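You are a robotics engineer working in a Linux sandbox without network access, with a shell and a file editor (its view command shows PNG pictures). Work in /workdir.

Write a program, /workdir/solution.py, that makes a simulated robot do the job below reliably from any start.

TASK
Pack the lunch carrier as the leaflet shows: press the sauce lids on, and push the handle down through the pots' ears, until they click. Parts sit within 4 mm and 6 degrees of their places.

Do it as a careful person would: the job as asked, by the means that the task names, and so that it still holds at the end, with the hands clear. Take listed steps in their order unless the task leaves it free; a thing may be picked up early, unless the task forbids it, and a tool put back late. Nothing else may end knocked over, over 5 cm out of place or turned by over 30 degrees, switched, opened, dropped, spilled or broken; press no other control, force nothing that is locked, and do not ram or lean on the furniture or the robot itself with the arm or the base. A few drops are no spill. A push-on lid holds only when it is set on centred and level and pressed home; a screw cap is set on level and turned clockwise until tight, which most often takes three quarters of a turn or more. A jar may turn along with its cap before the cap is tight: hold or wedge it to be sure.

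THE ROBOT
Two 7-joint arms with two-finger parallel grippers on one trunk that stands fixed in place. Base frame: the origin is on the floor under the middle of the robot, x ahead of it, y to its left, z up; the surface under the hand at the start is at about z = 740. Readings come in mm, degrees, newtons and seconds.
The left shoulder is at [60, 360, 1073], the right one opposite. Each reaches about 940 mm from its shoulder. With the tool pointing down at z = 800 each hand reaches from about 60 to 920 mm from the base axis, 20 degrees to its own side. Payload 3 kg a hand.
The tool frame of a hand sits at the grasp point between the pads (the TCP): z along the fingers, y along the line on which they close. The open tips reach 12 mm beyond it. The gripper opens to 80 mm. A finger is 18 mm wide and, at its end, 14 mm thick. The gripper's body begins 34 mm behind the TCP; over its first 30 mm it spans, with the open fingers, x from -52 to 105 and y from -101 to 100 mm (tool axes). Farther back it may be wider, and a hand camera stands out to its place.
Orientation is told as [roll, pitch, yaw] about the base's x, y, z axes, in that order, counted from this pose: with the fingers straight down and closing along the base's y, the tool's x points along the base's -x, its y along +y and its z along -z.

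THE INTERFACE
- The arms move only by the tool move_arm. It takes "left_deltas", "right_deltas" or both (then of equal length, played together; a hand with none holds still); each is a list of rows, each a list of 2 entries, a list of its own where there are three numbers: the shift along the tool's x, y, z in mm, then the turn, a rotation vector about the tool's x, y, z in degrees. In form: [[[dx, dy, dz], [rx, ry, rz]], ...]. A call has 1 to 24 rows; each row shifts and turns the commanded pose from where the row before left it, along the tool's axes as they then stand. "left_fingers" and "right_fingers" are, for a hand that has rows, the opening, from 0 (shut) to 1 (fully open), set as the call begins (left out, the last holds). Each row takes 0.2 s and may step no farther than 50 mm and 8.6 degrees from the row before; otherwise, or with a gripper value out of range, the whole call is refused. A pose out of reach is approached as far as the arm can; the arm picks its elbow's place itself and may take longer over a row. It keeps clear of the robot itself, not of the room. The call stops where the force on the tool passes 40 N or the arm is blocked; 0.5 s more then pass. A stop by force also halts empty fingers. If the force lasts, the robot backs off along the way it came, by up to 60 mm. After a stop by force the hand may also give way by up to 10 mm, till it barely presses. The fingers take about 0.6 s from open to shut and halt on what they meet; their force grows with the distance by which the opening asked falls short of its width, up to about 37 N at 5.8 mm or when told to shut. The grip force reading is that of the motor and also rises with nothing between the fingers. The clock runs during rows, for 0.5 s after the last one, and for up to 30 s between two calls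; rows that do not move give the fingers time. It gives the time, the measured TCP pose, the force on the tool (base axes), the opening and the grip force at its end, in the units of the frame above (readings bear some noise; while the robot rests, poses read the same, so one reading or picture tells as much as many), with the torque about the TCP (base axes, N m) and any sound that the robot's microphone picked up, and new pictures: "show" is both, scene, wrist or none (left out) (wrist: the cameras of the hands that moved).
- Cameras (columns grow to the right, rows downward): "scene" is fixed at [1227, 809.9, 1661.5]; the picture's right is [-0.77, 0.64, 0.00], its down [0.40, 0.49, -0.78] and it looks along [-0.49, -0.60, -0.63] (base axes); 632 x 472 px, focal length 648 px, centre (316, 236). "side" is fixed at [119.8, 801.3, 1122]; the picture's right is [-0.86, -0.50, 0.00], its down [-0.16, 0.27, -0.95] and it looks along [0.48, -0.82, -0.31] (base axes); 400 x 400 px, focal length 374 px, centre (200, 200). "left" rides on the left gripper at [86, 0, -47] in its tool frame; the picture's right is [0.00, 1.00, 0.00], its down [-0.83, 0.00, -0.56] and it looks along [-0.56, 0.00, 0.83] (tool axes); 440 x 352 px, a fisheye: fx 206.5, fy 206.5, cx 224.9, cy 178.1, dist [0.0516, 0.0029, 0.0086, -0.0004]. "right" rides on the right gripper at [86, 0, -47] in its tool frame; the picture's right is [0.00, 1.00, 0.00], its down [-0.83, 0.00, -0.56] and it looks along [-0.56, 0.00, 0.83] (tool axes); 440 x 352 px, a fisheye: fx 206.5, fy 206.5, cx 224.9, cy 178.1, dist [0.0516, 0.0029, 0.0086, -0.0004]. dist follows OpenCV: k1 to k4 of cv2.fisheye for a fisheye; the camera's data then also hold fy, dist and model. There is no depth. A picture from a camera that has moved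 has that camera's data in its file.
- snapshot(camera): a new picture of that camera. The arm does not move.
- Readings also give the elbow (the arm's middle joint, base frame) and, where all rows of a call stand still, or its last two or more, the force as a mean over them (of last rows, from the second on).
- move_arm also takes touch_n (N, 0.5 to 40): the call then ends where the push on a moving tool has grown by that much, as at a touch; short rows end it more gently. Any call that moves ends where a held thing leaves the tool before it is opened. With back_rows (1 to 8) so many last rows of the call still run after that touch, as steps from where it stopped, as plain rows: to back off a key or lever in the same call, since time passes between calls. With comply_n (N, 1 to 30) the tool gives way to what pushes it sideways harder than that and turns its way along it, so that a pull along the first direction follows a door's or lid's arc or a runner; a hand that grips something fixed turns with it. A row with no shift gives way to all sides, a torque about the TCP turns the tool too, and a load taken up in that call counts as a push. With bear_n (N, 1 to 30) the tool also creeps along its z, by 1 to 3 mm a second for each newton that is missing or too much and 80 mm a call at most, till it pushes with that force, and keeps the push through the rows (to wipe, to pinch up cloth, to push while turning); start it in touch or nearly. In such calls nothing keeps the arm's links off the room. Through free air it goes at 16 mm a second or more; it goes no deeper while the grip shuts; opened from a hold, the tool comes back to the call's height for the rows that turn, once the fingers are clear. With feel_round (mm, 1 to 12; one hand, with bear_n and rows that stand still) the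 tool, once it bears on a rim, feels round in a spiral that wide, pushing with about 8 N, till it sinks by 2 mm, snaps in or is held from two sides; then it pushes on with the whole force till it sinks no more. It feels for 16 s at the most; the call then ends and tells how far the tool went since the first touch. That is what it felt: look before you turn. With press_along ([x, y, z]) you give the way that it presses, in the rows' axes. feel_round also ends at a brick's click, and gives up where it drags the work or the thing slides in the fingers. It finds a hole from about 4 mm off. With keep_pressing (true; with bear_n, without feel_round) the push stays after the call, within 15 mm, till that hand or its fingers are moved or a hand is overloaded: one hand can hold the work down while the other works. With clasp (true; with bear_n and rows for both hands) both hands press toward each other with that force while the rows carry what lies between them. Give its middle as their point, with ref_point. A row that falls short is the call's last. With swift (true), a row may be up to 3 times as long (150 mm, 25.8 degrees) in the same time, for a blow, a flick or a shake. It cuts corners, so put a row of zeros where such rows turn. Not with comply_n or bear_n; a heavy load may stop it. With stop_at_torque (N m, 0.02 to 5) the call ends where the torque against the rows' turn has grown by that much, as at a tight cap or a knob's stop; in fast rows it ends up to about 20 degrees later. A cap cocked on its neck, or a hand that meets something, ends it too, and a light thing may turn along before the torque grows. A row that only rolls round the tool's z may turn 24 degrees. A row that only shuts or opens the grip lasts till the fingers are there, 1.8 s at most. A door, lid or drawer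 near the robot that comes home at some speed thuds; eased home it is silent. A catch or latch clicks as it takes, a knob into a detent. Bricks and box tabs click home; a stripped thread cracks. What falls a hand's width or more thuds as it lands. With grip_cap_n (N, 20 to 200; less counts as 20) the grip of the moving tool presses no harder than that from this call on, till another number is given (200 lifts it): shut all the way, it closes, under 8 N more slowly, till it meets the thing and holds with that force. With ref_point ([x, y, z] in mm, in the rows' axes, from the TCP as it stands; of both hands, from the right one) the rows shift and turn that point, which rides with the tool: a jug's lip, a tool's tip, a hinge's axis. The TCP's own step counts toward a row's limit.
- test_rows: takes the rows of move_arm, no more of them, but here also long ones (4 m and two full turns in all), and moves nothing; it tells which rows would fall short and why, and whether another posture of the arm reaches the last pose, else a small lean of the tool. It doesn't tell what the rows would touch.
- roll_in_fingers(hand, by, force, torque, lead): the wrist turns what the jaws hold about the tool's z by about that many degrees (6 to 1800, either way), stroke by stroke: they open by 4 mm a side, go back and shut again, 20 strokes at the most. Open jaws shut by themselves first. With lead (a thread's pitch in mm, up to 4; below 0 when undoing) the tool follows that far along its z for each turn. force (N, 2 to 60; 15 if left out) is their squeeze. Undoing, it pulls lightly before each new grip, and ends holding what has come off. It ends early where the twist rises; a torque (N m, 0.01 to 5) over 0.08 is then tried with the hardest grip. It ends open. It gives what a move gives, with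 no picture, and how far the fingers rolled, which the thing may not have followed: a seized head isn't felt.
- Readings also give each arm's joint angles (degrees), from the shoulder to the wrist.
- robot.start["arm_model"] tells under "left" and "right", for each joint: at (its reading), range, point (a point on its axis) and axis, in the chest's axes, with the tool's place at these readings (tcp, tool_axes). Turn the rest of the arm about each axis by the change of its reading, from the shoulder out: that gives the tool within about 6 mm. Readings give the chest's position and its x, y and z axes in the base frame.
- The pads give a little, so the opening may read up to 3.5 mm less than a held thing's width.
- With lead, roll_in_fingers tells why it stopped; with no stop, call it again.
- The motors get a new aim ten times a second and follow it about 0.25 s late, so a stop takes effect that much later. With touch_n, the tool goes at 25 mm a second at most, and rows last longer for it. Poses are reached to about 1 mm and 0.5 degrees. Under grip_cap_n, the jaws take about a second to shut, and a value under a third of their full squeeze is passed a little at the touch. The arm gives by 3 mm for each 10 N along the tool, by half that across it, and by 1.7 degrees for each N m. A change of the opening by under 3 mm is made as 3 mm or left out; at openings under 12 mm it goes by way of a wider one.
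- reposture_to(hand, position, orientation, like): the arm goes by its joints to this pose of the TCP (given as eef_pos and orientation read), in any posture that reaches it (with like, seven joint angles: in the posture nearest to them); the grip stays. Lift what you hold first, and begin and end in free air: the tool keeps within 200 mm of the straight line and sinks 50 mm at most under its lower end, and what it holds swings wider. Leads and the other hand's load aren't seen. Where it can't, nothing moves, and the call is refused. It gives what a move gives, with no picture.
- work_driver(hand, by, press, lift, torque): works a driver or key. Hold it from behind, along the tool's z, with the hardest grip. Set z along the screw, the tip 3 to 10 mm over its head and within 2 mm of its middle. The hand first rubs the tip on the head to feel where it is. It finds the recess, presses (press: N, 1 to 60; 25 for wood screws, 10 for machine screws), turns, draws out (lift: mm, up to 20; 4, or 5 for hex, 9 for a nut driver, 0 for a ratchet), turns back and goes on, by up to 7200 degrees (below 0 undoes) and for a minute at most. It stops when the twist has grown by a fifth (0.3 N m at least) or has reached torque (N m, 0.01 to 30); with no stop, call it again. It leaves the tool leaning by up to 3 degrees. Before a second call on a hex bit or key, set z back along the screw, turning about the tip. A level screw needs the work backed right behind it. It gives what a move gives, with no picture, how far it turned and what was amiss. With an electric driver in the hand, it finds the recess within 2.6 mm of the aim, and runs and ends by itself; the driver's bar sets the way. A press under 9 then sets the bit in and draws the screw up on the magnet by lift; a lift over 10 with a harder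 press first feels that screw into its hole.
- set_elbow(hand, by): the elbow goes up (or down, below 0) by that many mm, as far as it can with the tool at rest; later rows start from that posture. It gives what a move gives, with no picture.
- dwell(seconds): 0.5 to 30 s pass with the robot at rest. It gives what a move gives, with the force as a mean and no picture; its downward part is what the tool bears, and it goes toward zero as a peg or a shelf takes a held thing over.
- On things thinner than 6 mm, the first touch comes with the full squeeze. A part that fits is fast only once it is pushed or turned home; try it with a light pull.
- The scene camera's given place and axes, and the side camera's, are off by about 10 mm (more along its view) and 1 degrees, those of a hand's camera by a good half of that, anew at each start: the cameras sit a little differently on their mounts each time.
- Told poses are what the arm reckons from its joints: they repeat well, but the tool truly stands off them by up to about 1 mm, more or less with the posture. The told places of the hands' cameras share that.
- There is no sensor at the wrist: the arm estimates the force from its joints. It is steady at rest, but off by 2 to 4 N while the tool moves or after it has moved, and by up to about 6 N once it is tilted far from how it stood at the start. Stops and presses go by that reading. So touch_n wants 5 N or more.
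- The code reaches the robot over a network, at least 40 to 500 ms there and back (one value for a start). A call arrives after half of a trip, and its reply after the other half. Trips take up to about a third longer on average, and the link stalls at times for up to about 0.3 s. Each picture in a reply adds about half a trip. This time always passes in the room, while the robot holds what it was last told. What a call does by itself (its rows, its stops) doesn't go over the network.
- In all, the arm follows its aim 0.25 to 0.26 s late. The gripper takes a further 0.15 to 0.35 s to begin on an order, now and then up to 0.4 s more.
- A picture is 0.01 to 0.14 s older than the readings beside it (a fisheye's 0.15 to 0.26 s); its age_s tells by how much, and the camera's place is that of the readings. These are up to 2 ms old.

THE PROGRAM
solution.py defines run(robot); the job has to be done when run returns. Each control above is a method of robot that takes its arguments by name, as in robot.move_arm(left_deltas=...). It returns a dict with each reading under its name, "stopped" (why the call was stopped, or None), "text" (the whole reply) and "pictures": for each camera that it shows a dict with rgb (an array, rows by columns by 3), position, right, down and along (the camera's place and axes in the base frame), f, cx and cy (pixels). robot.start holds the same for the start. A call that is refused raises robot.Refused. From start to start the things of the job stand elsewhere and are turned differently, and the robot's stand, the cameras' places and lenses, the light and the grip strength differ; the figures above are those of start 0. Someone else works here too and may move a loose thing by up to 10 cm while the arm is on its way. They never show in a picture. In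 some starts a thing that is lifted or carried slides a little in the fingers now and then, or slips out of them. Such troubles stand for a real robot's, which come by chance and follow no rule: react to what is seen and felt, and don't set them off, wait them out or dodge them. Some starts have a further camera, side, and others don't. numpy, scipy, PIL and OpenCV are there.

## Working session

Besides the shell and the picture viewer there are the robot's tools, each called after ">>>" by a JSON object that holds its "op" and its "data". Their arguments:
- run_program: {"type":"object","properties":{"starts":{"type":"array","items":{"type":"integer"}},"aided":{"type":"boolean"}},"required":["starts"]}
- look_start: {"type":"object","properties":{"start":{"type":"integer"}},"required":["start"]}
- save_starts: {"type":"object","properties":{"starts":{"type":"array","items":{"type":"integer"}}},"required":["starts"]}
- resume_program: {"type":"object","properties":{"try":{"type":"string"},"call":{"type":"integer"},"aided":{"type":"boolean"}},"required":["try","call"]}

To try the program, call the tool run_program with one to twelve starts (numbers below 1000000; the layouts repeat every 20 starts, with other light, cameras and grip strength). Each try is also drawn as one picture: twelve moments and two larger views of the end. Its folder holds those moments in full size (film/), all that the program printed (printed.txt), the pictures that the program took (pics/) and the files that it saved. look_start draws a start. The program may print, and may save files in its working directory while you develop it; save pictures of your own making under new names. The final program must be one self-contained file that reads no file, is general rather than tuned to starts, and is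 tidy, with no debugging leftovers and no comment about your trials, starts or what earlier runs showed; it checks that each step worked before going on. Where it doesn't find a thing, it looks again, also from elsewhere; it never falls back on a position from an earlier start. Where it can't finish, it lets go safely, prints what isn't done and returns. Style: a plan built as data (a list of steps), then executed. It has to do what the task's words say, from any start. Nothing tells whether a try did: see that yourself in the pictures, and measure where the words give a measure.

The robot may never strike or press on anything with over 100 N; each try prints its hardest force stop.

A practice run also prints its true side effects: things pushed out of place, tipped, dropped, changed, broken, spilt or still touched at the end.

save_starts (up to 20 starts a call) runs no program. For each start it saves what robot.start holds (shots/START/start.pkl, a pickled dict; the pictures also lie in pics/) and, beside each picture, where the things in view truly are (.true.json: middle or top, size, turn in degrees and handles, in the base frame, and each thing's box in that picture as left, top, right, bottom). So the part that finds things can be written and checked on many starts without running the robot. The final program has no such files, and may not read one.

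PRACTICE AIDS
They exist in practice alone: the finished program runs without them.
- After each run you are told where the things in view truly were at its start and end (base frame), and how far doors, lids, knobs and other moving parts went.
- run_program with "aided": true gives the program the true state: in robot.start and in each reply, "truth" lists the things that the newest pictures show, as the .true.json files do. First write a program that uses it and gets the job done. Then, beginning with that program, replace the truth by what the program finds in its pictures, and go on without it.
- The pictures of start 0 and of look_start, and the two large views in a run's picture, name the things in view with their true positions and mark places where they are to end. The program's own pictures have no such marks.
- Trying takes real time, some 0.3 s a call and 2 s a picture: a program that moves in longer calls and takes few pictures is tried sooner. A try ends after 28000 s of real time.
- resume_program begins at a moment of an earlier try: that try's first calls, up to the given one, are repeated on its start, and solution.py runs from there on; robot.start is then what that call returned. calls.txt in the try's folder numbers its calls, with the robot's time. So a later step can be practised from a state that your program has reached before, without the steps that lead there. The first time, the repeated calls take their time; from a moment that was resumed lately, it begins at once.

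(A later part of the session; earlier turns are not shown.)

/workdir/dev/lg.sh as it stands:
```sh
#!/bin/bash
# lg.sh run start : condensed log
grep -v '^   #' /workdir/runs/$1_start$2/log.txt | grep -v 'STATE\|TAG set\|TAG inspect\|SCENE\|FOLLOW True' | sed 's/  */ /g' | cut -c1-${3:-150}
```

```bash
cd /workdir/dev; cat src/60_*
```

```text
# ---------------------------------------------------------------- the job

class Unfinished(Exception):
    """The job can't go on."""


@dataclass
class Step:
    """One picture of the leaflet: parts of one kind go to places on or in their holder."""

    words: str
    kind: Kind
    holder: Kind
    places: list
    finish: object          # what is done with a part once it is set on
    clicks: bool = False


@dataclass
class Route:
    """How one hand takes a thing and where it sets it down."""

    cost: float
    hand: Hand
    thing: Thing
    grip: Pose
    start: Pose
    end: Pose
    drop: float


# Each round of looks: the tool's x, its height, its pitch, and the y of each look for each hand.
ROUNDS = [(620, 1010, 15, {"right": (-140, -360, -580), "left": (-20, 180, 380)}),
          (540, 1000, 0, {"right": (-60, -240, -420, -600), "left": (60, 240, 420)}),
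          (720, 1000, -5, {"right": (-140, -320, -500, -680), "left": (60, 240, 420)})]
# The sides from which a camera looks at the pots to find its seat: yaw, pitch, roll and distance.
SIDES = [(60, 0, 0, 250), (0, 25, 0, 230), (0, 0, -25, 250), (0, -15, 0, 270), (-70, 0, 0, 250), (-140, 0, 0, 250)]
THREADED = 12.0    # with no more than this to go, the handle's tips are in the lowest ears
TOLERANCE = 4.0, 6.0    # mm and degrees
EYE, GAZE = vec(86, 0, -47), unit(vec(-0.56, 0, 0.83))


class Job:
    def __init__(self, robot):
        self.link = Link(robot)
        self.hands = [Hand(self.link, "right"), Hand(self.link, "left")]
        self.scene = None

    # ---- getting about

    def clear_of_all(self, hand, poses, gap=None):
        points = np.array([pose @ hand.points(gap) for pose in poses])
        return not self.scene or crowding(points, self.scene.blocks(hand.load)).max() < 0.3

    def travel(self, hand, end, gap=None):
        """Moves a hand to a pose, rising on the way no more than it must; the other hand parks first."""
        for other in self.hands:
            if other is not hand and end is not hand.parking and apart(other.pose.place, other.parking.place) > 30:
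                self.travel(other, other.parking)
        start = hand.pose
        for z in np.arange(min(start.place[2], end.place[2]), 1200, 15):
            up, over = (pose.at_height(max(z, pose.place[2])) for pose in (start, end))
            if self.clear_of_all(hand, hand.between(up, over, np.linspace(0, 1, 16)), gap):
                break
        hand.go(*[pose for pose, low in ((up, start), (over, end)) if pose.place[2] > low.place[2]], end, gap=gap)

    def look_from(self, hand, pose, gap=None):
        self.travel(hand, pose, gap)
        return hand.look()

    def look_down(self, place):
        """A view from straight over a place in the carrier, by the hand that gets there most easily."""
        eye = vec(*place[:2], self.scene.top.pose.place[2] + 200)
        poses = [Pose(eye - axes @ EYE, axes) for axes in (attitude(yaw, 18) for yaw in range(0, 360, 15))]
        return self.look_from(*min(itertools.product(self.hands, poses), key=lambda choice: Hand.effort(*choice)))

    # ---- finding things

    def look_round(self, hand, x, z, pitch, ys):
        return [self.look_from(hand, Pose((x, y, z), attitude(0, pitch)), 80) for y in ys[hand.name]]

    def study_camera(self, hand):
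        """Finds the seat and colour balance of a hand's camera; gives the views that it took."""
        for looks in ROUNDS:
            views = self.look_round(hand, *looks)
            hand.lens.balance(views)
            pots = rough_pots(views)
            if not pots:
                continue
            middle = np.mean([pose.place for pose in pots], 0) + 48 * UP
            for yaw, pitch, roll, distance in SIDES:
                axes = attitude(yaw * hand.side, pitch, roll * hand.side)
                hand.move(Pose(middle - axes @ (EYE + distance * GAZE), axes))
                views.append(hand.look())
            if calibrate(hand.lens, views):
                return views
        raise Unfinished(f"the {hand.name} hand's camera can't make out the pots")

    def begin(self):
        chart = Chart([view for hand in self.hands for view in self.study_camera(hand)])
        board = next(chart.spots(BOARD_PATCH), None)
        beyond = (spot for spot in chart.spots(LEAFLET_PATCH, TABLE) if board and spot.place[0] > board.place[0])
        leaflet = next(beyond, None)
        if not leaflet:
            raise Unfinished("the board or the leaflet is not to be seen")
        self.scene = Scene(board, leaflet)
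        self.scene.notice(chart)
        if not self.scene.all(BLUE_POT):
            self.survey(BLUE_POT)
        self.scene.all(BLUE_POT)[0].packed = self.scene.all(BLUE_POT)[0].done = True

    def survey(self, wanted):
        """Looks over the table and into the carrier anew, from ever other places till all parts of one kind are found."""
        scene, views, small = self.scene, [], wanted.radius < 50
        for looks in ROUNDS:
            scene.things = [t for t in scene.things if t.done or not (t.packed and t.kind is wanted and small)]
            views += [view for hand in self.hands for view in self.look_round(hand, *looks)]
            found = not any(thing.packed for thing in scene.things) or scene.follow_carrier(views)
            seen = scene.notice(Chart(views))
            scene.things = [t for t in scene.things if t.packed or t in seen or t.kind is not wanted]
            missing = wanted.count - len(scene.all(wanted))
            if found and missing and small:
                inside = [self.look_down(scene.top.pose @ vec(x, 0, 0)) for x in (45, -45)]
                scene.follow_carrier(inside)
                scene.things += itertools.islice(scene.strays(wanted, inside), missing)
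            if found and len(scene.all(wanted)) == wanted.count:
                return
        if not found or all(thing.done for thing in scene.all(wanted)):
            raise Unfinished(f"a {wanted.name} is missing" if found else "the carrier is not to be seen")

    # ---- choosing how to move a thing

    def options(self, thing, pose, gap, grip):
        """For each hand: the cost of the best turning of a part at a pose, and that turning."""
        poses, points, best = thing.kind.turnings(pose), gripper(gap), {}
        tools = [pose @ grip for pose in poses]
        crowded = crowding(np.array([tool @ points for tool in tools]), self.scene.blocks(thing))
        for hand in self.hands:
            costs = [cost + hand.strain(tool) if cost < np.inf else cost for cost, tool in zip(crowded, tools)]
            best[hand] = min(costs), poses[np.argmin(costs)]
        return best

    def route(self, things, goal, drop, higher=0.0):
        """The easiest way to bring one of the things to a goal with one grip, if there is one."""
        routes = []
        for grip in (grip.shifted(higher * UP) for grip in things[0].kind.grips):
            puts = self.options(things[0], goal.shifted(drop * UP), things[0].kind.width + 5, grip)
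            for thing in things:
                for hand, (cost, start) in self.options(thing, thing.pose, thing.opening, grip).items():
                    cost += puts[hand][0] + apart(hand.pose.place, start.place) / 100
                    routes.append(Route(cost, hand, thing, grip, start, puts[hand][1].shifted(-drop * UP), drop))
        best = min(routes, key=lambda route: route.cost)
        return best if best.cost < np.inf else None

    def relay(self, things, goal):
        """A route to a free place from where one of the things can be brought to its goal."""
        for thing in things:
            places = sorted(self.scene.free_places(thing), key=lambda pose: max(
                apart(pose.place, hand.shoulder) for hand in self.hands))
            for place in places[:60:4]:
                route = self.route([thing], place, 0)
                if route and self.route([Thing(thing.kind, place)], goal, thing.kind.drop):
                    return route
        raise Mishap(f"no hand can get at a {things[0].kind.name}")

    # ---- taking and setting down

    def close_in(self, route):
        """Looks twice on the way down to a thing; gives the tool's pose to grip it, or None if it lies elsewhere by now."""
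        hand, thing, kind = route.hand, route.thing, route.thing.kind
        views = [self.look_from(hand, (route.start @ route.grip).shifted(130 * UP), thing.opening)]
        self.scene.notice(Chart(views, thing.pose.place, (140, 140)))
        start = kind.aligned(thing.pose, route.start)
        if apart(start.place, route.start.place) > 12:
            return None
        if measure(kind, start, views, kind.play)[1] < SURE:
            raise Mishap(f"the {kind.name} is not where it was seen")
        views.append(self.look_from(hand, hand.backed(40, start @ route.grip)))
        free, agreed = measure(kind, start, views, kind.play)
        spot = upright(start @ (kind.patch.height * UP), bearing(start.axis))
        resting, agreed_resting = self.scene.examine(kind, spot, views)
        if max(agreed, agreed_resting) < SURE:
            raise Mishap(f"the {kind.name} can't be made out from near")
        thing.pose = kind.aligned(free if agreed > agreed_resting + 0.15 else resting, start)
        tool = thing.pose @ route.grip
        return tool if crowding(np.array([tool @ gripper(hand.gap)]), self.scene.blocks(thing))[0] < np.inf else None

    def seize(self, route, tool):
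        hand, thing = route.hand, route.thing
        hand.go(hand.backed(20, tool))
        if hand.feel(tool) > 2.5:
            raise Mishap(f"the fingers met something on their way to the {thing.kind.name}")
        held = hand.pose.inverse @ thing.kind.aligned(thing.pose, route.start)
        hand.grasp(thing, held.shifted((0, route.grip.inverse.place[1] - held.place[1], 0)))

    def take(self, route):
        """Grips a loose thing and lifts it; False if the route has to be planned anew."""
        tool = self.close_in(route)
        if tool:
            self.seize(route, tool)
            route.hand.go(route.hand.aim.shifted(25 * UP), step=12)
        return bool(tool)

    def lookout(self, hand, tool, holder):
        """A pose near `tool`, pointing down, from which the camera sees the carrier past the load."""
        view = hand.view.at(Pose()).behind(hand.load.kind.blocks_at(hand.held))
        lean, yaw, _ = hand.lean_and_twist(tool)
        base = tool if length(lean) < 30 else Pose(tool.place, attitude(yaw))
        outlines = [thing.pose @ thing.kind.outline[0].corners.mean(1) for thing in (self.scene.top, holder)]
        shifts = [z * UP + out * way for z in (60, 100, 150) for out in (0, 50, 100, 150) for way in heading(np.arange(0, 360, 45))]

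        def cost(shift):
            there = view.at(base.shifted(shift))
            unseen = sum(max(0.2, 1 - there.sees(points).mean()) for points in outlines)
            return 100 * unseen + length(shift) / 15 + hand.strain(there.hand_pose) - 10 * min(there.clarity(outlines[0]).min(), 0.7)

        poses = (base.shifted(shift) for shift in sorted(shifts, key=cost))
        return next((pose for pose in poses if self.clear_of_all(hand, [pose])), base.shifted(200 * UP))

    def lower(self, hand, end, drop=0.0):
        """Brings the load down to a pose, or by `drop` over it; gives how far short it stays."""
        tool = end @ hand.held.inverse
        above = tool.shifted((20 + drop + 110 * (hand.load.kind is HANDLE and end.tilt < 45)) * UP)
        self.travel(hand, above.shifted(25 * UP))
        hand.go(above, step=15)
        return hand.feel(tool.shifted((drop or -2) * UP), step=4) - (0 if drop else 2)

    def thread(self, hand, end):
        """Lowers the handle; where its tips stand on a pair of ears, it feels sideways for the slots."""
        tool, least, offset = end @ hand.held.inverse, np.inf, 0.0
        short = self.lower(hand, end)
        while short > THREADED:
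            if short < least - 10:
                least, offsets = short, [offset + aside for aside in (2, -2, 4, -4)]
            if not offsets:
                break
            offset = offsets.pop(0)
            aside, lifted = tool.shifted(offset * end.axes[:, 0]), hand.aim.shifted(4 * UP)
            hand.go(lifted, aside.at_height(lifted.place[2]), step=4)
            short = hand.feel(aside, step=4)
        return short

    def let_go(self, hand):
        thing, hand.load = hand.load, None
        thing.pose = hand.pose @ hand.held
        hand.fingers(thing.kind.width + (5 if thing.kind.width > 10 else 11))
        hand.go(hand.backed(45), step=15)

    def set_aside(self, hand, end):
        self.lower(hand, end)
        hand.load.packed = False
        self.let_go(hand)

    def set_on(self, route, holder, place):
        """Sets the load on its place, as measured just before."""
        hand, kind, end = route.hand, route.thing.kind, route.end
        for _ in range(3):
            before, views = self.scene.top.pose, []
            lookout = self.lookout(hand, end @ hand.held.inverse, holder)
            for pose in (lookout, lookout.shifted(70 * UP)):
                views.append(hand.check_hold(self.look_from(hand, pose)))
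                self.scene.shift_carrier(before @ self.scene.top.pose.inverse)
                found = self.scene.follow_carrier(views, turning=len(views) > 1)
                if found and apart(self.scene.top.pose.place, before.place) < 3:
                    break
            if not found:
                raise Mishap("the carrier is not where it was seen")
            if holder.kind is CUP:
                pose, agreed = fit(CUP.outline, holder.pose, views, (1, 1, 0, 0, 0, 0))
                holder.pose = pose if agreed > SURE else holder.pose
            end = kind.aligned(holder.pose @ place, self.scene.top.pose @ before.inverse @ end)
            if apart(self.scene.top.pose.place, before.place) > 15:
                continue
            if self.thread(hand, end) < THREADED if kind is HANDLE else self.lower(hand, end, route.drop) < 3:
                self.let_go(hand)
                route.thing.pose, route.thing.packed = end, True
                return
        raise Mishap(f"the {kind.name} does not go down to its place")

    # ---- checking and pressing

    def inspect(self, thing, holder, place):
        """Measures a packed thing from straight above; gives by how many mm and degrees it is off its place."""
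        kind, view = thing.kind, self.look_down(thing.pose.place)
        if thing is not self.scene.top:
            self.scene.follow_carrier([view])
        thing.pose, agreed = fit(kind.outline + list(kind.crown), thing.pose, [view], (4, 4, 0, 0, 0, 0))
        if agreed < SURE:
            raise Mishap(f"the {kind.name} is not where it was set")
        if kind.wall:
            thing.pose = fit_yaw(kind.ridges, thing.pose, [view], 10)
        goal = holder.pose @ place
        error = goal.inverse @ kind.aligned(thing.pose, goal)
        return length(error.place), abs(error.yaw)

    def nudge(self, route):
        """Grips a thing that lies amiss in the carrier and moves it to its place; a short way it barely lifts it."""
        hand, thing, tool = route.hand, route.thing, route.start @ route.grip
        self.travel(hand, hand.backed(45, tool), thing.opening)
        self.seize(route, tool)
        if length(route.end.place - route.start.place) < 10:
            tool = thing.kind.aligned(route.end, route.start) @ hand.held.inverse
            hand.go(hand.aim.shifted(3 * UP), tool.shifted(3 * UP), step=4)
            hand.feel(tool)
        else:
            hand.go(hand.aim.shifted(25 * UP), step=12)
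            self.lower(hand, route.end, route.drop)
        self.let_go(hand)
        thing.pose = route.end

    def settle(self, thing, holder, place):
        """Sees that a packed thing sits well within its tolerance, and nudges it if not."""
        kind = thing.kind
        for nudges_left in (2, 1, 0):
            off, turned = self.inspect(thing, holder, place)
            if not nudges_left or (off < kind.near and turned < 2.5):
                break
            shallow = max(kind.drop - 3.5, 0)
            routes = (self.route([thing], holder.pose @ place, kind.drop - higher, higher) for higher in (0, shallow))
            route = next(filter(None, routes), None)
            if not route:
                break
            self.nudge(route)
        if off > TOLERANCE[0] or turned > TOLERANCE[1]:
            raise Mishap(f"the {kind.name} sits {off:.0f} mm and {turned:.0f} degrees off its place")

    def press(self, hand):
        """Bears down till a click is heard; where none comes, it circles a little as it presses."""
        for force, circle in ((24, 0), (24, 2), (30, 3)):
            ways = heading(np.arange(0, 361, 30)) if circle else []
            hand.move(*(hand.aim.shifted(circle * way) for way in ways), hand.aim, rest=9, bear_n=force)
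            if self.link.clicked:
                break

    def over(self, thing, grip, gap):
        """Brings the hand that gets there most easily to just over a grip on a packed thing."""
        options = self.options(thing, thing.pose, gap, grip)
        hand = min(self.hands, key=lambda hand: options[hand][0] + apart(hand.pose.place, thing.pose.place) / 20)
        tool = options[hand][1] @ grip
        self.travel(hand, hand.backed(45, tool), gap)
        hand.go(hand.backed(8, tool), step=15)
        return hand, tool

    def press_lid(self, lid, cup, place):
        self.settle(lid, cup, place)
        hand, _ = self.over(lid, Pose(20 * UP, attitude()), 0)
        self.press(hand)
        hand.go(hand.backed(50), step=15)

    def press_handle(self, handle, pot, place):
        """Takes the handle by its bar, which centres it over the lowest pot, and presses it home."""
        handle.pose = self.scene.all(BLUE_POT)[0].pose @ Pose(STOREY * UP) @ place
        hand, tool = self.over(handle, Pose(3 * UP, attitude()), 40)
        hand.feel(tool)
        hand.fingers(0, grip_cap_n=200)
        self.press(hand)
        hand.fingers(40)
        hand.go(hand.backed(60), step=15)

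    # ---- the steps

    def vacancies(self, step):
        filled = [thing.pose.place for thing in self.scene.all(step.kind) if thing.done]
        return [(holder, place) for holder in self.scene.all(step.holder) for place in step.places
                if all(apart(holder.pose @ place.place, there) > 15 for there in filled)]

    def bring(self, things, holder, place):
        """Brings one of the loose things to a place or, if no hand can, nearer to it."""
        route = self.route(things, holder.pose @ place, things[0].kind.drop)
        if not route:
            route = self.relay(things, holder.pose @ place)
            if self.take(route):
                self.set_aside(route.hand, route.end)
        elif self.take(route):
            self.set_on(route, holder, place)

    def pack_one(self, step):
        """Gets one more part into its place; one that is in the carrier already comes first."""
        things, vacancies = [thing for thing in self.scene.all(step.kind) if not thing.done], self.vacancies(step)
        if not things:
            raise Mishap(f"no loose {step.kind.name} is known")
        if not any(thing.packed for thing in things):
            self.bring(things, *vacancies[0])
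        for thing in [thing for thing in things if thing.packed][:1]:
            step.finish(self, thing, *min(vacancies, key=lambda v: apart(v[0].pose @ v[1].place, thing.pose.place)))
            if step.clicks and not self.link.clicked:
                raise Mishap(f"the {step.kind.name} did not click")
            thing.done, self.link.clicked = True, False

    def free_hands(self):
        """Sets down what a hand still holds and draws both hands back."""
        for hand in self.hands:
            thing = hand.load
            if thing and hand.holds(thing.kind):
                grip = hand.held.inverse
                places = sorted(self.scene.free_places(thing), key=lambda pose: apart(pose.place, thing.pose.place))
                ends = (self.options(thing, place, hand.gap + 11, grip)[hand] for place in places)
                self.set_aside(hand, next((end for cost, end in ends if cost < np.inf), thing.pose))
            hand.load = None
            if hand.pose.place[2] < 970:
                hand.fingers(hand.gap + 6)
                hand.move(hand.backed(45), step=15)

    def carry_out(self, step):
        trouble = None
        for _ in range(2 * step.kind.count + 8):
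            try:
                if trouble:
                    self.free_hands()
                    self.survey(step.kind)
                    trouble = None
                if not self.vacancies(step):
                    return
                self.pack_one(step)
            except Mishap as mishap:
                trouble = mishap
                print(f"{step.words}: {mishap}")
        if self.vacancies(step):
            raise Unfinished(trouble or "it does not stay in its place")

    def finish(self):
        try:
            self.free_hands()
            for hand in self.hands:
                self.travel(hand, hand.parking)
        except Mishap as mishap:
            print(f"The hands could not be cleared: {mishap}")


QUARTERS = [Pose((x, y, 4.5)) for x in (27, -27) for y in (27, -27)]
ON_TOP = [Pose(STOREY * UP)]
PLAN = [
    Step("a potato into each quarter of the blue pot", POTATO, BLUE_POT, QUARTERS, Job.settle),
    Step("the yellow pot onto the blue one", YELLOW_POT, BLUE_POT, ON_TOP, Job.settle),
    Step("a corn slice into each quarter of the yellow pot", CORN, YELLOW_POT, QUARTERS, Job.settle),
    Step("the green pot onto the yellow one", GREEN_POT, YELLOW_POT, ON_TOP, Job.settle),
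    Step("a sauce cup into each ring of the green pot", CUP, GREEN_POT, [Pose((x, 0, 4.5)) for x in (30, -30)], Job.settle),
    Step("a lid pressed onto each sauce cup", SAUCE_LID, CUP, [Pose(25 * UP)], Job.press_lid, clicks=True),
    Step("the red lid onto the green pot", RED_LID, GREEN_POT, ON_TOP, Job.settle),
    Step("the handle pushed down through the ears", HANDLE, YELLOW_POT, [Pose(151.4 * UP)], Job.press_handle, clicks=True),
]


def run(robot):
    job, left = Job(robot), list(PLAN)
    try:
        job.begin()
        while left:
            job.carry_out(left[0])
            left.pop(0)
    except (Mishap, Unfinished) as reason:
        print(f"Not done: {'; '.join(step.words for step in left)}. Reason: {reason}.")
    else:
        print("The lunch carrier is packed.")
    job.finish()
```

```bash
cd /workdir/dev; cat devlog.py; cat m.py; ./lg.sh 017 202 170 | head -150
```

```text
import pickle as _pk, time as _time
_LOG=open('log.txt','w')
def log(*a):
    np.set_printoptions(precision=1,suppress=True,linewidth=200)
    print(*a,file=_LOG,flush=True)
class _Rec:
    def __init__(s,robot):
        s.robot=robot; s.start=robot.start; s.Refused=robot.Refused; s.n=0; s.f=open('replies.pkl','wb'); s.dump('start',{},s.start)
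    def dump(s,name,kw,r):
        q=dict(r)
        if q.get('pictures'): q['pictures']={c:{k:v for k,v in p.items() if k!='rgb'} for c,p in q['pictures'].items()}
        _pk.dump((s.n,name,kw,q),s.f); s.f.flush()
    def __getattr__(s,name):
        def f(**o):
            s.n+=1
            try: r=getattr(s.robot,name)(**o)
            except s.Refused as e:
                log(f'   #{s.n} REFUSED',name,e); raise
            s.dump(name,o,r)
            extra=[l[:150] for l in r['text'].split('\n') if not l.startswith(('t:','chest','left_','right_')) and 'allow a turn' not in l]
            h='left' if 'left_deltas' in o or o.get('hand')=='left' else 'right'
            if h+'_eef_pos' in r and name!='snapshot':
                log(f"   #{s.n} {h[0]} t{r['t']:.0f} n{len(o.get(h+'_deltas',[]))}",'' if name=='move_arm' else name,{k.replace(h+'_',''):(round(v,2) if isinstance(v,float) else v) for k,v in o.items() if 'deltas' not in k} or '',r[h+'_eef_pos'],r[h+'_orientation'],'F',r[h+'_force'],'g',r[h+'_finger_gap'],r[h+'_grasp_force'],*(['J',np.round(r[h+'_joint angles']).astype(int)] if abs(r[h+'_orientation'][0])+abs(r[h+'_orientation'][1])>33 else []),*extra)
            else: log(f'   #{s.n}',name,*extra)
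            return r
        return f
_run=run
def run(robot):
    t=_time.process_time()
    try: _run(_Rec(robot))
    finally: log('cpu',round(_time.process_time()-t,1))


def _p(x):
    if isinstance(x,Pose):
        if x.axis[2]<-.3: a=Rotation.from_matrix(x.axes@FINGERS_DOWN).as_euler('xyz',degrees=True); return f'{np.round(x.place,1)}rpy{np.round(a)}'
        return f'{np.round(x.place,1)}y{x.yaw:.1f}t{x.tilt:.1f}'
    if isinstance(x,Thing): return x.kind.name+_p(x.pose)
    if isinstance(x,Route): return f'{x.hand.name} cost {x.cost:.0f} {_p(x.thing)} pick {_p(x.start@x.grip)} put {_p(x.end@x.grip)}'
    return str(x)
_TR={}
def _truth(link,kind,pose):
    nm={'blue pot':'blue','yellow pot':'yellow','green pot':'green','red lid':'red','potato':'potato','corn slice':'corn','sauce cup':'chilli','sauce lid':'cup lid'}.get(kind.name,'handle')
    c=pose@(UP*{'potato':16.4,'corn slice':13,'sauce cup':14,'sauce lid':4.5,'red lid':15.5}.get(kind.name,25))
    T=[t for t in link.reply.get('truth') or [] if nm in t['name']]
    if not T: return ''
    t=min(T,key=lambda t:length(vec(*t['centre'])-c))
    return f" | true-est {np.round(vec(*t['centre'])-c,1)} tilt {t['tilt']}"+(f" yaw {wrap(t['yaw']-pose.yaw,180):.1f}" if kind.wall else '')
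def _wrap(cls,name,before=None,after=None):
    f=getattr(cls,name)
    def g(s,*a,**k):
        m=before(s,*a,**k) if before else None
        if isinstance(m,str): log(m)
        r=f(s,*a,**k)
        if after: log(after(s,m,r,*a,**k))
        return r
    setattr(cls,name,g)
def _hold(s,m,r,view):
    k=s.load.kind; a=fit(k.outline,s.held,[view.at(Pose())],(.7,.7,3,0,0,0))[1]
    return f'HOLD {k.name} slide {(m.inverse@s.held).place[2]:.1f} agree {a:.2f} used {s.held is not m}'+_truth(s.link,k,s.pose@s.held)
def _check(s,m,r,t,h,p):
    g=h.pose@p; e=g.inverse@t.kind.aligned(t.pose,g); v=min(s.hands,key=lambda q:apart(q.pose.place,t.pose.place)).view
    a=fit(t.kind.outline+list(t.kind.crown),t.pose,[v],(.1,.1,0,0,0,0),(2,))[1]
    return f'CHECK {t.kind.name} err {_p(e)} agree {a:.2f}'+_truth(s.link,t.kind,t.pose)
_wrap(Job,'take',lambda s,r:'TAG take '+_p(r),lambda s,m,res,r:f'TOOK {res} {_p(r.thing)}'+_truth(s.link,r.thing.kind,r.thing.pose))
_wrap(Job,'set_on',lambda s,r,h,p:'TAG set '+r.thing.kind.name)
_wrap(Job,'set_aside',lambda s,h,e:'TAG aside '+_p(e))
_wrap(Hand,'check_hold',lambda s,v:s.held,_hold)
_wrap(Job,'nudge',lambda s,r:'TAG nudge '+_p(r),lambda *a:'NUDGED')
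_wrap(Job,'lower',None,lambda s,m,r,h,e,*d:f'LOWER short {r:.1f} end {_p(e)} is {_p(h.pose@h.held)}')
_wrap(Job,'thread',None,lambda s,m,r,h,e:f'THREAD short {r:.1f} is {_p(h.pose@h.held)}')
_wrap(Job,'inspect',lambda s,t,*g:'TAG inspect '+t.kind.name,_check)
_wrap(Job,'survey',lambda s,k:'TAG survey '+k.name,lambda s,m,r,k:'SCENE '+' '.join(_p(t) for t in s.scene.things if not t.done))
_wrap(Job,'begin',lambda s:'TAG begin',lambda s,m,r:'SCENE '+' '.join(_p(t) for t in s.scene.things)+f' seats {[np.round(h.lens.seat,1) for h in s.hands]}')
_wrap(Job,'press',lambda s,h:'TAG press',lambda s,m,r,h:f'PRESS {s.link.clicked} z {h.pose.place[2]:.1f}')
_wrap(Scene,'follow_carrier',lambda s,v,**k:s.top.pose,lambda s,m,r,v,**k:f'FOLLOW {r} {_p(s.top)} moved {np.round(s.top.pose.place-m.place,1)[:2]} {s.top.pose.yaw-m.yaw:.1f} agree {fit(s.top.kind.outline,s.top.pose,clearest(v,s.top.pose.place),(.1,.1,0,0,0,0),(2,))[1]:.2f}'+_truth(_JOB[0].link,s.top.kind,s.top.pose))
_JOB=[]
_wrap(Job,'__init__',lambda s,r:_JOB.append(s))
def _limit(s,*a):
    if s.link.reply['t']>1150: raise Unfinished('dev time limit')
_wrap(Job,'pack_one',_limit); _wrap(Job,'survey',_limit)
_print=print
def print(*a,**k):
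    if 'file' not in k: _print('PRINT',*a,file=_LOG,flush=True)
    _print(*a,**k)


def _save(s,*a):
    st=dict(lens=[(h.lens.seat,h.lens.gain) for h in s.hands],things=[(t.kind.name,t.pose.place,t.pose.axes,t.packed,t.done) for t in s.scene.things],
            blocks=[(b.top.place,b.top.axes) for b in (s.scene.board,s.scene.leaflet)])
    _pk.dump(st,open(f'state_{s.link.robot.n}.pkl','wb')); return f'STATE {s.link.robot.n}'
_wrap(Job,'pack_one',_save)
def _resume(path):
    def begin(s):
        st=_pk.load(open(path,'rb')); K={k.name:k for k in KINDS}
        for h,(a,b) in zip(s.hands,st['lens']): h.lens.seat,h.lens.gain=a,b
        s.scene=Scene(Pose(),Pose())
        s.scene.board.top,s.scene.leaflet.top=(Pose(*b) for b in st['blocks'])
        s.scene.things=[Thing(K[n],Pose(p,a),*k) for n,p,a,*k in st['things']]
    Job.begin=begin
# m.py run cols scale [n...| tagword]
from off import *
T,V=rviews(sys.argv[1]); A=sorted([v for h in V for v in V[h] if v.n],key=lambda v:v.n); sel=sys.argv[4:]
def ok(v):
    for s in sel:
        if s.isdigit() and v.n==int(s): return True
        if '-' in s and s.replace('-','').isdigit():
            a,b=map(int,s.split('-'))
            if a<=v.n<=b: return True
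        if not s[0].isdigit() and s in v.tag: return True
    return not sel
ims=[]
for v in filter(ok,A):
    im=canvas(v,float(sys.argv[3])); cv2.putText(im,f'{v.n}{v.hand[0]} {v.tag[:22]}',(3,16),0,.55,(255,255,0),2); ims.append(im)
montage('a',ims,int(sys.argv[2]))
TAG begin
TAG take right cost 31 potato[ 537.4 -273.3 747.9]y-0.0t0.0 pick [ 537.4 -278.3 772.4]rpy[ 0. -7. 90.] put [703.6 -22.3 777.1]rpy[ 0. -7. 42.]
TOOK True potato[ 537.3 -273.9 747.9]y90.0t0.0 | true-est [-0.3 -1.1 24.7] tilt 1
HOLD potato slide 0.0 agree 0.86 used False | true-est [-0.7 -0.3 0.3] tilt 1
LOWER short 0.1 end [707. -18.1 752.6]y42.5t0.1 is [707.2 -19. 762.7]y42.6t0.1
CHECK potato err [0.3 0.2 0. ]y0.0t0.0 agree 0.93 | true-est [-0.8 -0.3 0. ] tilt 0
TAG take right cost 38 potato[528.4 -53.2 747.9]y0.0t0.0 pick [525.9 -48.9 772.4]rpy[ -0. 7. 120.] put [700.7 -69.2 777.2]rpy[ 0. 7. 133.]
TOOK True potato[527.9 -54. 748. ]y120.0t0.0 | true-est [ 0.1 -1. 25.6] tilt 1
HOLD potato slide 0.0 agree 0.88 used False | true-est [ 0.8 -0. 0.5] tilt 1
LOWER short -0.1 end [704.4 -73.1 752.7]y132.5t0.1 is [704. -73.6 762.5]y132.4t0.1
CHECK potato err [0.1 0.4 0. ]y0.0t0.0 agree 0.87 | true-est [ 0.5 -1.3 -0.1] tilt 0
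TAG take right cost 37 potato[ 717. -242.9 747.8]y0.0t0.0 pick [ 712.2 -244.2 772.3]rpy[-0. -7. 15.] put [656.2 -20.4 777.2]rpy[ 0. -7. 132.]
TOOK True potato[ 717.4 -242.7 748.2]y15.0t0.0 | true-est [-1.4 -0.3 25.4] tilt 0
HOLD potato slide 0.0 agree 0.82 used False | true-est [-0.2 -0.2 -0.9] tilt 0
LOWER short 0.4 end [652.3 -16.5 752.7]y132.5t0.1 is [652.2 -16.4 763.1]y132.5t0.1
CHECK potato err [0.3 0.5 0. ]y-0.0t0.0 agree 0.91 | true-est [-0.2 -0.6 -0.1] tilt 0
TAG take right cost 67 potato[ 818.3 -298.6 740.1]y-0.0t0.0 pick [ 818.3 -303.6 764.6]rpy[ 0. 7. -90.] put [654.2 -67.5 777.3]rpy[ 0. 7. 43.]
TOOK True potato[ 819.2 -298.6 740. ]y-90.0t0.0 | true-est [-0.2 -2.4 25.6] tilt 2
HOLD potato slide 0.0 agree 0.89 used False | true-est [1.1 0.5 0.3] tilt 2
LOWER short 1.0 end [650.5 -69.9 752.8]y42.5t0.1 is [650.2 -70.2 763.7]y42.7t0.1
CHECK potato err [ 0.5 1.9 -0. ]y-0.0t0.0 agree 0.84 | true-est [-0.1 -1.9 -0.2] tilt 0
TAG take right cost 8 yellow pot[683.9 125.1 748. ]y90.0t0.2 pick [648.5 71.9 790.1]rpy[ 0. -0. 146.] put [627.2 -6.3 835.2]rpy[ 0. 0. 54.]
TOOK True yellow pot[683.1 124.6 748.2]y89.7t0.3 | true-est [-1. -0.5 23.8] tilt 0 yaw 0.3
HOLD yellow pot slide 0.0 agree 0.42 used False | true-est [ 0.1 -0.6 -0. ] tilt 0 yaw 0.3
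LOWER short -0.2 end [679.2 -44.5 793.2]y-2.5t0.1 is [679.6 -44.1 793.4]y-2.5t0.3
CHECK yellow pot err [0.6 1.3 0. ]y-0.3t0.0 agree 0.88 | true-est [-0.9 -1.8 -0.2] tilt 0 yaw -0.2
TAG take right cost 31 corn slice[ 648.1 -202.1 748. ]y-0.0t0.0 pick [ 644.6 -205.6 775. ]rpy[-0. -7. 45.] put [704.5 -20.9 824.6]rpy[ 0. -7. 42.]
TOOK True corn slice[ 647.7 -202.1 748. ]y45.0t0.0 | true-est [-1.7 -1.9 25. ] tilt 0
HOLD corn slice slide 0.0 agree 0.71 used False | true-est [-0.7 -1.2 0.3] tilt 0
LOWER short -0.1 end [708.3 -17.2 797.6]y42.3t0.1 is [708.5 -17.3 805. ]y42.3t0.1
CHECK corn slice err [-0.4 0.6 0. ]y-0.0t0.0 agree 0.92 | true-est [-0.8 -1.6 0.4] tilt 0
TAG take right cost 34 corn slice[ 481.9 -219.1 748.1]y-0.0t0.0 pick [ 481.9 -214.1 775.1]rpy[ 0. 7. 90.] put [702. -68.2 824.7]rpy[ 0. 7. 132.]
TOOK True corn slice[ 481.5 -218.4 748. ]y90.0t0.0 | true-est [-0.5 -1.6 25. ] tilt 0
HOLD corn slice slide 0.0 agree 0.69 used False | true-est [ 0.3 -1.1 -0.1] tilt 0
LOWER short -0.2 end [705.5 -72.4 797.7]y132.0t0.1 is [706.1 -72.7 804.9]y132.2t0.2
CHECK corn slice err [ 1.6 -0.3 0. ]y-0.0t0.0 agree 0.88 | true-est [-0.8 -1.7 0.4] tilt 0
TAG take right cost 36 corn slice[ 634.2 -277.4 748. ]y0.0t0.0 pick [ 634.2 -282.4 775. ]rpy[ 0. -7. 90.] put [657.5 -18.9 824.7]rpy[ 0. -7. 132.]
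TOOK True corn slice[ 634.3 -277.4 747.7]y90.0t0.0 | true-est [-0.3 -1.6 25.3] tilt 0
HOLD corn slice slide 2.0 agree 0.56 used True | true-est [ 0.2 -1.2 -1.5] tilt 0
LOWER short 0.4 end [653.6 -15.1 797.7]y132.0t0.1 is [653.7 -15. 805.6]y131.9t0.4
CHECK corn slice err [0.7 0.2 0. ]y-0.0t0.0 agree 0.89 | true-est [-0.9 -1. 0.3] tilt 0
TAG take right cost 50 corn slice[ 758.4 -371.9 746.4]y0.0t25.3 pick [ 766. -369.3 772.7]rpy[ 13. -15. 149.] put [655.2 -65.7 824.8]rpy[ 0. 7. 42.]
TOOK True corn slice[ 758.3 -371.5 747.1]y147.0t26.2 | true-est [-0. 0.1 26.2] tilt 27
PRINT a corn slice into each quarter of the yellow pot: the right hand did not arrive: stopped in row 6 (right hand): the held thing left the tool; the commanded pose is 
TAG survey corn slice
TAG take right cost 40 corn slice[ 748.7 -338.9 748. ]y-0.0t0.0 pick [ 746.2 -334.6 775. ]rpy[ 0. 7. 120.] put [656.3 -66.1 824.8]rpy[ 0. 7. 43.]
TOOK True corn slice[ 749. -338.8 748. ]y120.0t0.0 | true-est [ 0. -1.2 25. ] tilt 0
HOLD corn slice slide 0.0 agree 0.75 used False | true-est [-0. -0.4 0.1] tilt 0
LOWER short 0.5 end [651.9 -68.8 797.8]y42.5t0.1 is [651.9 -68.7 805.7]y42.4t0.1
CHECK corn slice err [ 0.6 1.1 -0. ]y-0.0t0.0 agree 0.92 | true-est [-0.1 -1.5 0.2] tilt 0
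TAG take right cost 5 green pot[522.9 125.6 748.2]y90.0t0.1 pick [487.3 72.3 790.1]rpy[ -0. -0. 146.] put [628.7 -4.7 880.2]rpy[ 0. 0. 53.]
TOOK True green pot[521.9 125.4 748. ]y89.8t0.1 | true-est [-0.9 -1.4 24. ] tilt 0 yaw 0.2
HOLD green pot slide 0.0 agree 0.42 used False | true-est [ 0.1 -0.6 0.2] tilt 0 yaw -0.2
LOWER short -0.5 end [680.3 -43.2 838.2]y-3.0t0.1 is [680.4 -43. 837.8]y-2.8t0.0
CHECK green pot err [-0. 1. 0.]y-0.0t0.0 agree 0.89 | true-est [-0.4 -0.8 -0.2] tilt 0 yaw 0.0
TAG take left cost 17 sauce cup[560.9 335.1 748.1]y0.0t0.0 pick [560.9 330.6 778.1]rpy[ -0. 10. -90.] put [705.9 -43.5 872.6]rpy[ 0. 10. 177.]
TOOK True sauce cup[561.6 335.5 747.7]y-90.0t0.0 | true-est [-0.6 -1.5 25.3] tilt 0
HOLD sauce cup slide 0.0 agree 0.89 used False | true-est [-1.1 -0.5 -0.1] tilt 0
LOWER short -0.2 end [711.4 -44.7 842.6]y177.0t0.1 is [711.8 -45.4 842.5]y177.1t0.1
CHECK sauce cup err [ 0.5 -0.6 0. ]y-0.0t0.0 agree 0.95 | true-est [-2.1 -1.1 0.4] tilt 0
TAG take left cost 17 sauce cup[549.9 269.3 747.9]y0.0t0.0 pick [553.1 266.1 777.9]rpy[ 0. 5. -45.] put [656.3 -41.2 872.7]rpy[-0. 5. -3.]
TOOK True sauce cup[550.3 269.6 747.7]y-45.0t0.0 | true-est [-0.3 0.4 25.3] tilt 0
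PRINT a sauce cup into each ring of the green pot: the left hand did not arrive: stopped in row 8 (left hand): the held thing left the tool; the commanded pose is now the
TAG survey sauce cup
TAG take left cost 17 sauce cup[604.1 153.8 748. ]y0.0t0.0 pick [602.9 149.5 778. ]rpy[ -0. 5. -105.] put [656.1 -41.2 872.7]rpy[-0. 5. -2.]
TOOK True sauce cup[604.2 153.7 747.7]y-105.0t0.1 | true-est [-0.2 -0.7 25.3] tilt 0
HOLD sauce cup slide 0.0 agree 0.52 used False | true-est [ 1.9 -0. 0.4] tilt 0
LOWER short 7.7 end [651.9 -41. 842.7]y-1.8t0.1 is [651.3 -40.7 850.4]y-2.0t0.2
HOLD sauce cup slide 0.0 agree 0.47 used False | true-est [ 2.4 -0.9 0.5] tilt 0
LOWER short 7.6 end [651.9 -41.1 842.7]y-1.8t0.1 is [652.4 -41.3 850.3]y-1.5t0.1
HOLD sauce cup slide 0.0 agree 0.45 used False | true-est [ 2. -0.2 0.8] tilt 1
LOWER short 7.6 end [651.9 -41. 842.7]y-1.8t0.1 is [651.7 -41.5 850.3]y-2.0t0.1
PRINT a sauce cup into each ring of the green pot: the sauce cup does not go down to its place
TAG aside [599. 153. 748.]y-105.0t0.0
LOWER short -0.5 end [599. 153. 748.]y-105.0t0.0 is [598.5 152.4 747.5]y-104.7t0.2
TAG survey sauce cup
TAG take left cost 17 sauce cup[599.1 151.1 747.9]y0.0t0.0 pick [597.9 146.7 777.9]rpy[ -0. 5. -105.] put [656. -40.9 872.7]rpy[-0. 5. -3.]
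TOOK True sauce cup[599.3 151.3 747.8]y-105.0t0.0 | true-est [-0.3 -1.3 25.2] tilt 0
HOLD sauce cup slide 0.0 agree 0.54 used False | true-est [ 1.8 -0.3 -0.6] tilt 0
LOWER short 8.1 end [651.7 -40.8 842.7]y-2.5t0.1 is [651.8 -41.5 850.8]y-2.6t0.0
HOLD sauce cup slide 0.0 agree 0.59 used False | true-est [ 2. -0.2 0.3] tilt 0
LOWER short 8.1 end [651.7 -40.6 842.7]y-2.5t0.1 is [652.6 -40.3 850.8]y-2.5t0.2
HOLD sauce cup slide 0.0 agree 0.60 used False | true-est [ 1.2 -0.4 0.2] tilt 0
LOWER short 8.1 end [651.8 -40.8 842.7]y-2.5t0.1 is [651.3 -40.8 850.8]y-2.5t0.3
PRINT a sauce cup into each ring of the green pot: the sauce cup does not go down to its place
TAG aside [599. 153. 748.]y-105.0t0.0
LOWER short 0.1 end [599. 153. 748.]y-105.0t0.0 is [598.9 152.6 748.1]y-105.0t0.1
TAG survey sauce cup
TAG take left cost 17 sauce cup[600.3 151.9 747.9]y0.0t0.0 pick [599.1 147.5 777.9]rpy[ -0. 5. -105.] put [656.1 -41. 872.7]rpy[-0. 5. -3.]
TOOK True sauce cup[600.4 152. 747.8]y-105.0t0.0 | true-est [-0.4 -2. 25.2] tilt 0
HOLD sauce cup slide 0.0 agree 0.47 used False | true-est [ 2.1 -0.1 -0.1] tilt 0
LOWER short 7.8 end [652. -40.8 842.7]y-2.5t0.1 is [652.2 -41.4 850.6]y-2.7t0.2
HOLD sauce cup slide 0.0 agree 0.51 used False | true-est [ 2.1 -0.8 0.4] tilt 1
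LOWER short 7.8 end [651.8 -40.6 842.7]y-2.5t0.1 is [651.9 -41.5 850.6]y-2.1t0.2
HOLD sauce cup slide 0.0 agree 0.49 used False | true-est [ 2.6 -0.3 -0.1] tilt 1
LOWER short 8.0 end [652.1 -40.8 842.7]y-2.5t0.1 is [652.2 -39.9 850.8]y-2.6t0.0
PRINT a sauce cup into each ring of the green pot: the sauce cup does not go down to its place
TAG aside [599. 153. 748.]y-105.0t0.0
LOWER short -0.1 end [599. 153. 748.]y-105.0t0.0 is [599.1 152. 747.9]y-105.1t0.1
TAG survey sauce cup
TAG take left cost 17 sauce cup[600.1 150.5 747.9]y0.0t0.0 pick [598.9 146.2 777.9]rpy[ -0. 5. -105.] put [656. -41. 872.7]rpy[-0. 5. -3.]
TOOK True sauce cup[600.2 150.7 747.8]y-105.0t0.0 | true-est [-0.2 -1.7 25.2] tilt 0
HOLD sauce cup slide 0.0 agree 0.71 used False | true-est [1.3 0. 0.3] tilt 0
LOWER short 7.9 end [651.9 -40.7 842.7]y-2.5t0.1 is [652.2 -40.8 850.6]y-2.5t0.1
HOLD sauce cup slide 0.0 agree 0.59 used False | true-est [ 2. -0. -0.1] tilt 1
LOWER short 8.2 end [651.8 -40.6 842.7]y-2.5t0.1 is [651.9 -40.1 850.9]y-2.5t0.2
HOLD sauce cup slide 0.0 agree 0.60 used False | true-est [ 1.6 -0.3 0.1] tilt 1
LOWER short 8.0 end [651.9 -40.7 842.7]y-2.5t0.1 is [652.1 -40.2 850.7]y-2.4t0.2
PRINT a sauce cup into each ring of the green pot: the sauce cup does not go down to its place
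TAG aside [599. 153. 748.]y-105.0t0.0
LOWER short -0.2 end [599. 153. 748.]y-105.0t0.0 is [599.5 152. 747.8]y-105.1t0.1
TAG survey sauce cup
TAG take left cost 17 sauce cup[600.9 151.3 748.1]y0.0t0.0 pick [599.7 146.9 778.1]rpy[ -0. 5. -105.] put [656.4 -41.1 872.7]rpy[-0. 5. -2.]
TOOK True sauce cup[601. 151.1 747.9]y-105.0t0.0 | true-est [ 0. -2.1 25.1] tilt 0
HOLD sauce cup slide 0.0 agree 0.55 used False | true-est [ 1.6 0.2 -0.4] tilt 0
LOWER short 8.0 end [652. -40.7 842.7]y-2.3t0.1 is [652.3 -41.2 850.8]y-2.4t0.2
HOLD sauce cup slide 0.0 agree 0.64 used False | true-est [ 1.8 -0.4 -0.1] tilt 2
LOWER short 7.8 end [652. -40.9 842.7]y-2.3t0.1 is [651.6 -40.8 850.5]y-1.9t0.0
HOLD sauce cup slide 0.0 agree 0.59 used False | true-est [1.6 0. 0.1] tilt 2
LOWER short 8.2 end [652.1 -40.9 842.7]y-2.3t0.1 is [652.7 -40.9 850.9]y-2.4t0.1
PRINT a sauce cup into each ring of the green pot: the sauce cup does not go down to its place
TAG aside [599. 153. 748.]y-105.0t0.0
LOWER short 0.4 end [599. 153. 748.]y-105.0t0.0 is [599.7 153.2 748.5]y-104.9t0.1
TAG survey sauce cup
TAG take left cost 17 sauce cup[600.5 152.2 748.1]y0.0t0.0 pick [599.4 147.8 778.1]rpy[ -0. 5. -105.] put [656.5 -41.3 872.7]rpy[-0. 5. -2.]
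TOOK True sauce cup[600.7 152.2 747.8]y-105.0t0.0 | true-est [ 0.3 -2.2 26.2] tilt 0
HOLD sauce cup slide 0.0 agree 0.55 used False | true-est [ 1.6 -0.6 -0.4] tilt 0
LOWER short 8.0 end [652. -41. 842.7]y-2.0t0.1 is [652. -40.2 850.8]y-2.0t0.3
HOLD sauce cup slide 0.0 agree 0.48 used False | true-est [ 1.9 -0.5 0.1] tilt 0
LOWER short 7.9 end [652.1 -41. 842.7]y-2.0t0.1 is [652.5 -41.1 850.6]y-2.0t0.2
HOLD sauce cup slide 0.0 agree 0.52 used False | true-est [ 2. -0.5 0.2] tilt 0
LOWER short 8.2 end [652. -41.1 842.7]y-2.0t0.1 is [651.7 -41.2 850.8]y-2.0t0.3
PRINT a sauce cup into each ring of the green pot: the sauce cup does not go down to its place
TAG aside [599. 153. 748.]y-105.0t0.0
LOWER short -0.2 end [599. 153. 748.]y-105.0t0.0 is [599.2 153.4 747.8]y-104.9t0.1
TAG survey sauce cup
TAG take left cost 16 sauce cup[600.3 152.1 748. ]y0.0t0.0 pick [599.1 147.8 778. ]rpy[ -0. 5. -105.] put [656.7 -41.2 872.6]rpy[-0. 5. -2.]
PRINT a sauce cup into each ring of the green pot: the left hand did not arrive: stopped in row 6 (left hand): the held thing left the tool; the commanded pose is now the
TAG survey sauce cup
TAG take left cost 16 sauce cup[607.4 146.9 748.1]y0.0t0.0 pick [606.3 142.6 778.1]rpy[ -0. 5. -105.] put [656.7 -41.1 872.6]rpy[-0. 5. -3.]
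TOOK True sauce cup[607.5 146.8 747.7]y-105.0t0.0 | true-est [-0.5 -0.8 25.3] tilt 0
HOLD sauce cup slide 0.0 agree 0.84 used False | true-est [-0.3 -0.2 -0.3] tilt 0
LOWER short 0.6 end [651.6 -41. 842.7]y-2.6t0.1 is [651.3 -41.2 842.9]y-2.8t0.1
CHECK sauce cup err [ 0.9 0.7 -0. ]y-0.1t0.0 agree 0.80 | true-est [-0.7 -0.8 0.5] tilt 0
PRINT Not done: a lid pressed onto each sauce cup; the red lid onto the green pot; the handle pushed down through the ears. Reason: dev time limit.
cpu 49.7
```

```bash
cd /workdir/dev; grep -n "TAG take left cost 1[67] sauce cup" /workdir/runs/017_start202/log.txt | cut -c1-60; awk '/TAG take left cost 17 sauce cup\[604/{f=1} f{print; n++} n>32{exit}' /workdir/runs/017_start202/log.txt | sed 's/  */ /g' | cut -c1-190
```

```text
346:TAG take left cost 17 sauce cup[560.9 335.1 748.1]y0.0t0
375:TAG take left cost 17 sauce cup[549.9 269.3 747.9]y0.0t0
408:TAG take left cost 17 sauce cup[604.1 153.8 748. ]y0.0t0
473:TAG take left cost 17 sauce cup[599.1 151.1 747.9]y0.0t0
537:TAG take left cost 17 sauce cup[600.3 151.9 747.9]y0.0t0
602:TAG take left cost 17 sauce cup[600.1 150.5 747.9]y0.0t0
667:TAG take left cost 17 sauce cup[600.9 151.3 748.1]y0.0t0
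732:TAG take left cost 17 sauce cup[600.5 152.2 748.1]y0.0t0
796:TAG take left cost 16 sauce cup[600.3 152.1 748. ]y0.0t0
826:TAG take left cost 16 sauce cup[607.4 146.9 748.1]y0.0t0
TAG take left cost 17 sauce cup[604.1 153.8 748. ]y0.0t0.0 pick [602.9 149.5 778. ]rpy[ -0. 5. -105.] put [656.1 -41.2 872.7]rpy[-0. 5. -2.]
 #281 l t552 n18 {'fingers': 0.7} [603.3, 149.3, 907.6] [-0.2, 5.0, -105.0] F [-0.8, 1.6, 1.9] g 55.5 0.0
 #282 l t553 n1 {'show': 'wrist'} [602.6, 150.0, 907.1] [-0.1, 5.1, -105.0] F [-1.0, 1.9, 1.9] g 55.5 0.1
 #283 l t555 n6 [601.9, 146.5, 817.4] [-0.2, 5.1, -105.0] F [0.4, -0.1, 2.1] g 55.5 0.1
 #284 l t556 n1 {'show': 'wrist'} [601.8, 146.4, 817.6] [-0.1, 5.1, -105.0] F [0.4, -0.1, 2.1] g 55.5 0.1
 #285 l t556 n1 [601.5, 147.3, 797.6] [-0.1, 5.1, -105.0] F [-1.3, -1.3, 2.1] g 55.5 0.1
 #286 l t559 n8 {'touch_n': 7} [603.0, 148.8, 777.9] [-0.1, 5.1, -105.0] F [-0.2, 0.1, 0.9] g 55.5 0.0
 #287 l t561 n5 {'grip_cap_n': 20.0, 'fingers': 0.0} [602.3, 149.8, 777.8] [-0.1, 5.1, -104.9] F [-0.2, -1.0, 1.2] g 44.5 19.3
 #288 l t563 n6 [603.5, 150.0, 802.5] [-0.1, 5.1, -104.9] F [-1.2, 1.1, -1.2] g 44.5 19.3
TOOK True sauce cup[604.2 153.7 747.7]y-105.0t0.1 | true-est [-0.2 -0.7 25.3] tilt 0
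TAG set sauce cup
 #289 l t569 n24 [705.6, -41.5, 937.6] [-0.2, 5.2, -1.9] F [0.1, 1.0, 2.2] g 44.5 19.4
 #290 l t569 n1 [706.1, -41.0, 932.6] [-0.2, 5.2, -2.0] F [-1.4, 1.6, 3.0] g 44.5 19.6
 #291 l t570 n1 {'show': 'wrist'} [706.2, -41.1, 932.8] [-0.2, 5.2, -2.0] F [-1.4, 1.6, 2.9] g 44.5 19.2
HOLD sauce cup slide 0.0 agree 0.52 used False | true-est [ 1.9 -0. 0.4] tilt 0
FOLLOW True green pot[681.8 -41.9 838.2]y-1.8t0.1 moved [0.3 0. ] -0.0 agree 0.80 | true-est [-1.9 -1.1 -0.2] tilt 0 yaw -1.2
 #292 l t572 n4 [656.7, -40.7, 917.7] [-0.2, 5.2, -2.0] F [-1.8, -0.3, 1.2] g 44.5 19.0
 #293 l t573 n2 [656.3, -41.0, 893.0] [-0.2, 5.2, -2.0] F [-0.9, 0.7, 2.6] g 44.5 19.0
 #294 l t575 n9 {'touch_n': 7} [656.4, -40.8, 880.6] [-0.2, 5.2, -2.0] F [-0.9, -0.2, 4.2] g 44.5 19.3 stopped in row 7 (left hand): the force on the tool changed by as much as was asked; th
LOWER short 7.7 end [651.9 -41. 842.7]y-1.8t0.1 is [651.3 -40.7 850.4]y-2.0t0.2
 #295 l t576 n4 [706.7, -41.3, 972.4] [0.1, 5.4, -1.5] F [-0.1, 0.2, 1.1] g 44.5 19.2
 #296 l t577 n1 {'show': 'wrist'} [706.7, -41.2, 972.7] [0.0, 5.3, -1.5] F [-0.1, 0.9, 1.3] g 44.5 18.8
HOLD sauce cup slide 0.0 agree 0.47 used False | true-est [ 2.4 -0.9 0.5] tilt 0
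FOLLOW True green pot[681.8 -42. 838.2]y-1.8t0.1 moved [-0. -0.1] 0.0 agree 0.81 | true-est [-1.9 -1. -0.2] tilt 0 yaw -1.2
 #297 l t579 n3 [657.3, -41.1, 917.5] [0.0, 5.0, -1.5] F [-0.4, 0.7, 0.5] g 44.5 19.6
 #298 l t580 n2 [656.9, -41.6, 892.8] [0.0, 5.0, -1.5] F [-0.4, 0.8, 2.7] g 44.5 19.3
 #299 l t582 n9 {'touch_n': 7} [657.4, -41.4, 880.5] [0.0, 5.0, -1.5] F [-1.2, 1.1, 4.1] g 44.5 18.9 stopped in row 8 (left hand): the force on the tool changed by as much as was asked; the 
LOWER short 7.6 end [651.9 -41.1 842.7]y-1.8t0.1 is [652.4 -41.3 850.3]y-1.5t0.1
 #300 l t584 n4 [707.4, -41.0, 972.2] [-0.6, 5.4, -2.1] F [-3.6, 0.8, 1.0] g 44.5 19.2
 #301 l t584 n1 {'show': 'wrist'} [707.1, -40.9, 972.4] [-0.2, 5.2, -2.0] F [-2.6, 0.4, 1.0] g 44.5 19.3
HOLD sauce cup slide 0.0 agree 0.45 used False | true-est [ 2. -0.2 0.8] tilt 1
FOLLOW True green pot[681.9 -42. 838.2]y-1.8t0.1 moved [0.1 0. ] 0.0 agree 0.81 | true-est [-2. -1.1 -0.2] tilt 0 yaw -1.2
 #302 l t586 n3 [656.6, -41.3, 918.0] [-0.2, 5.1, -2.0] F [-1.6, 1.0, 0.5] g 44.5 18.8
```

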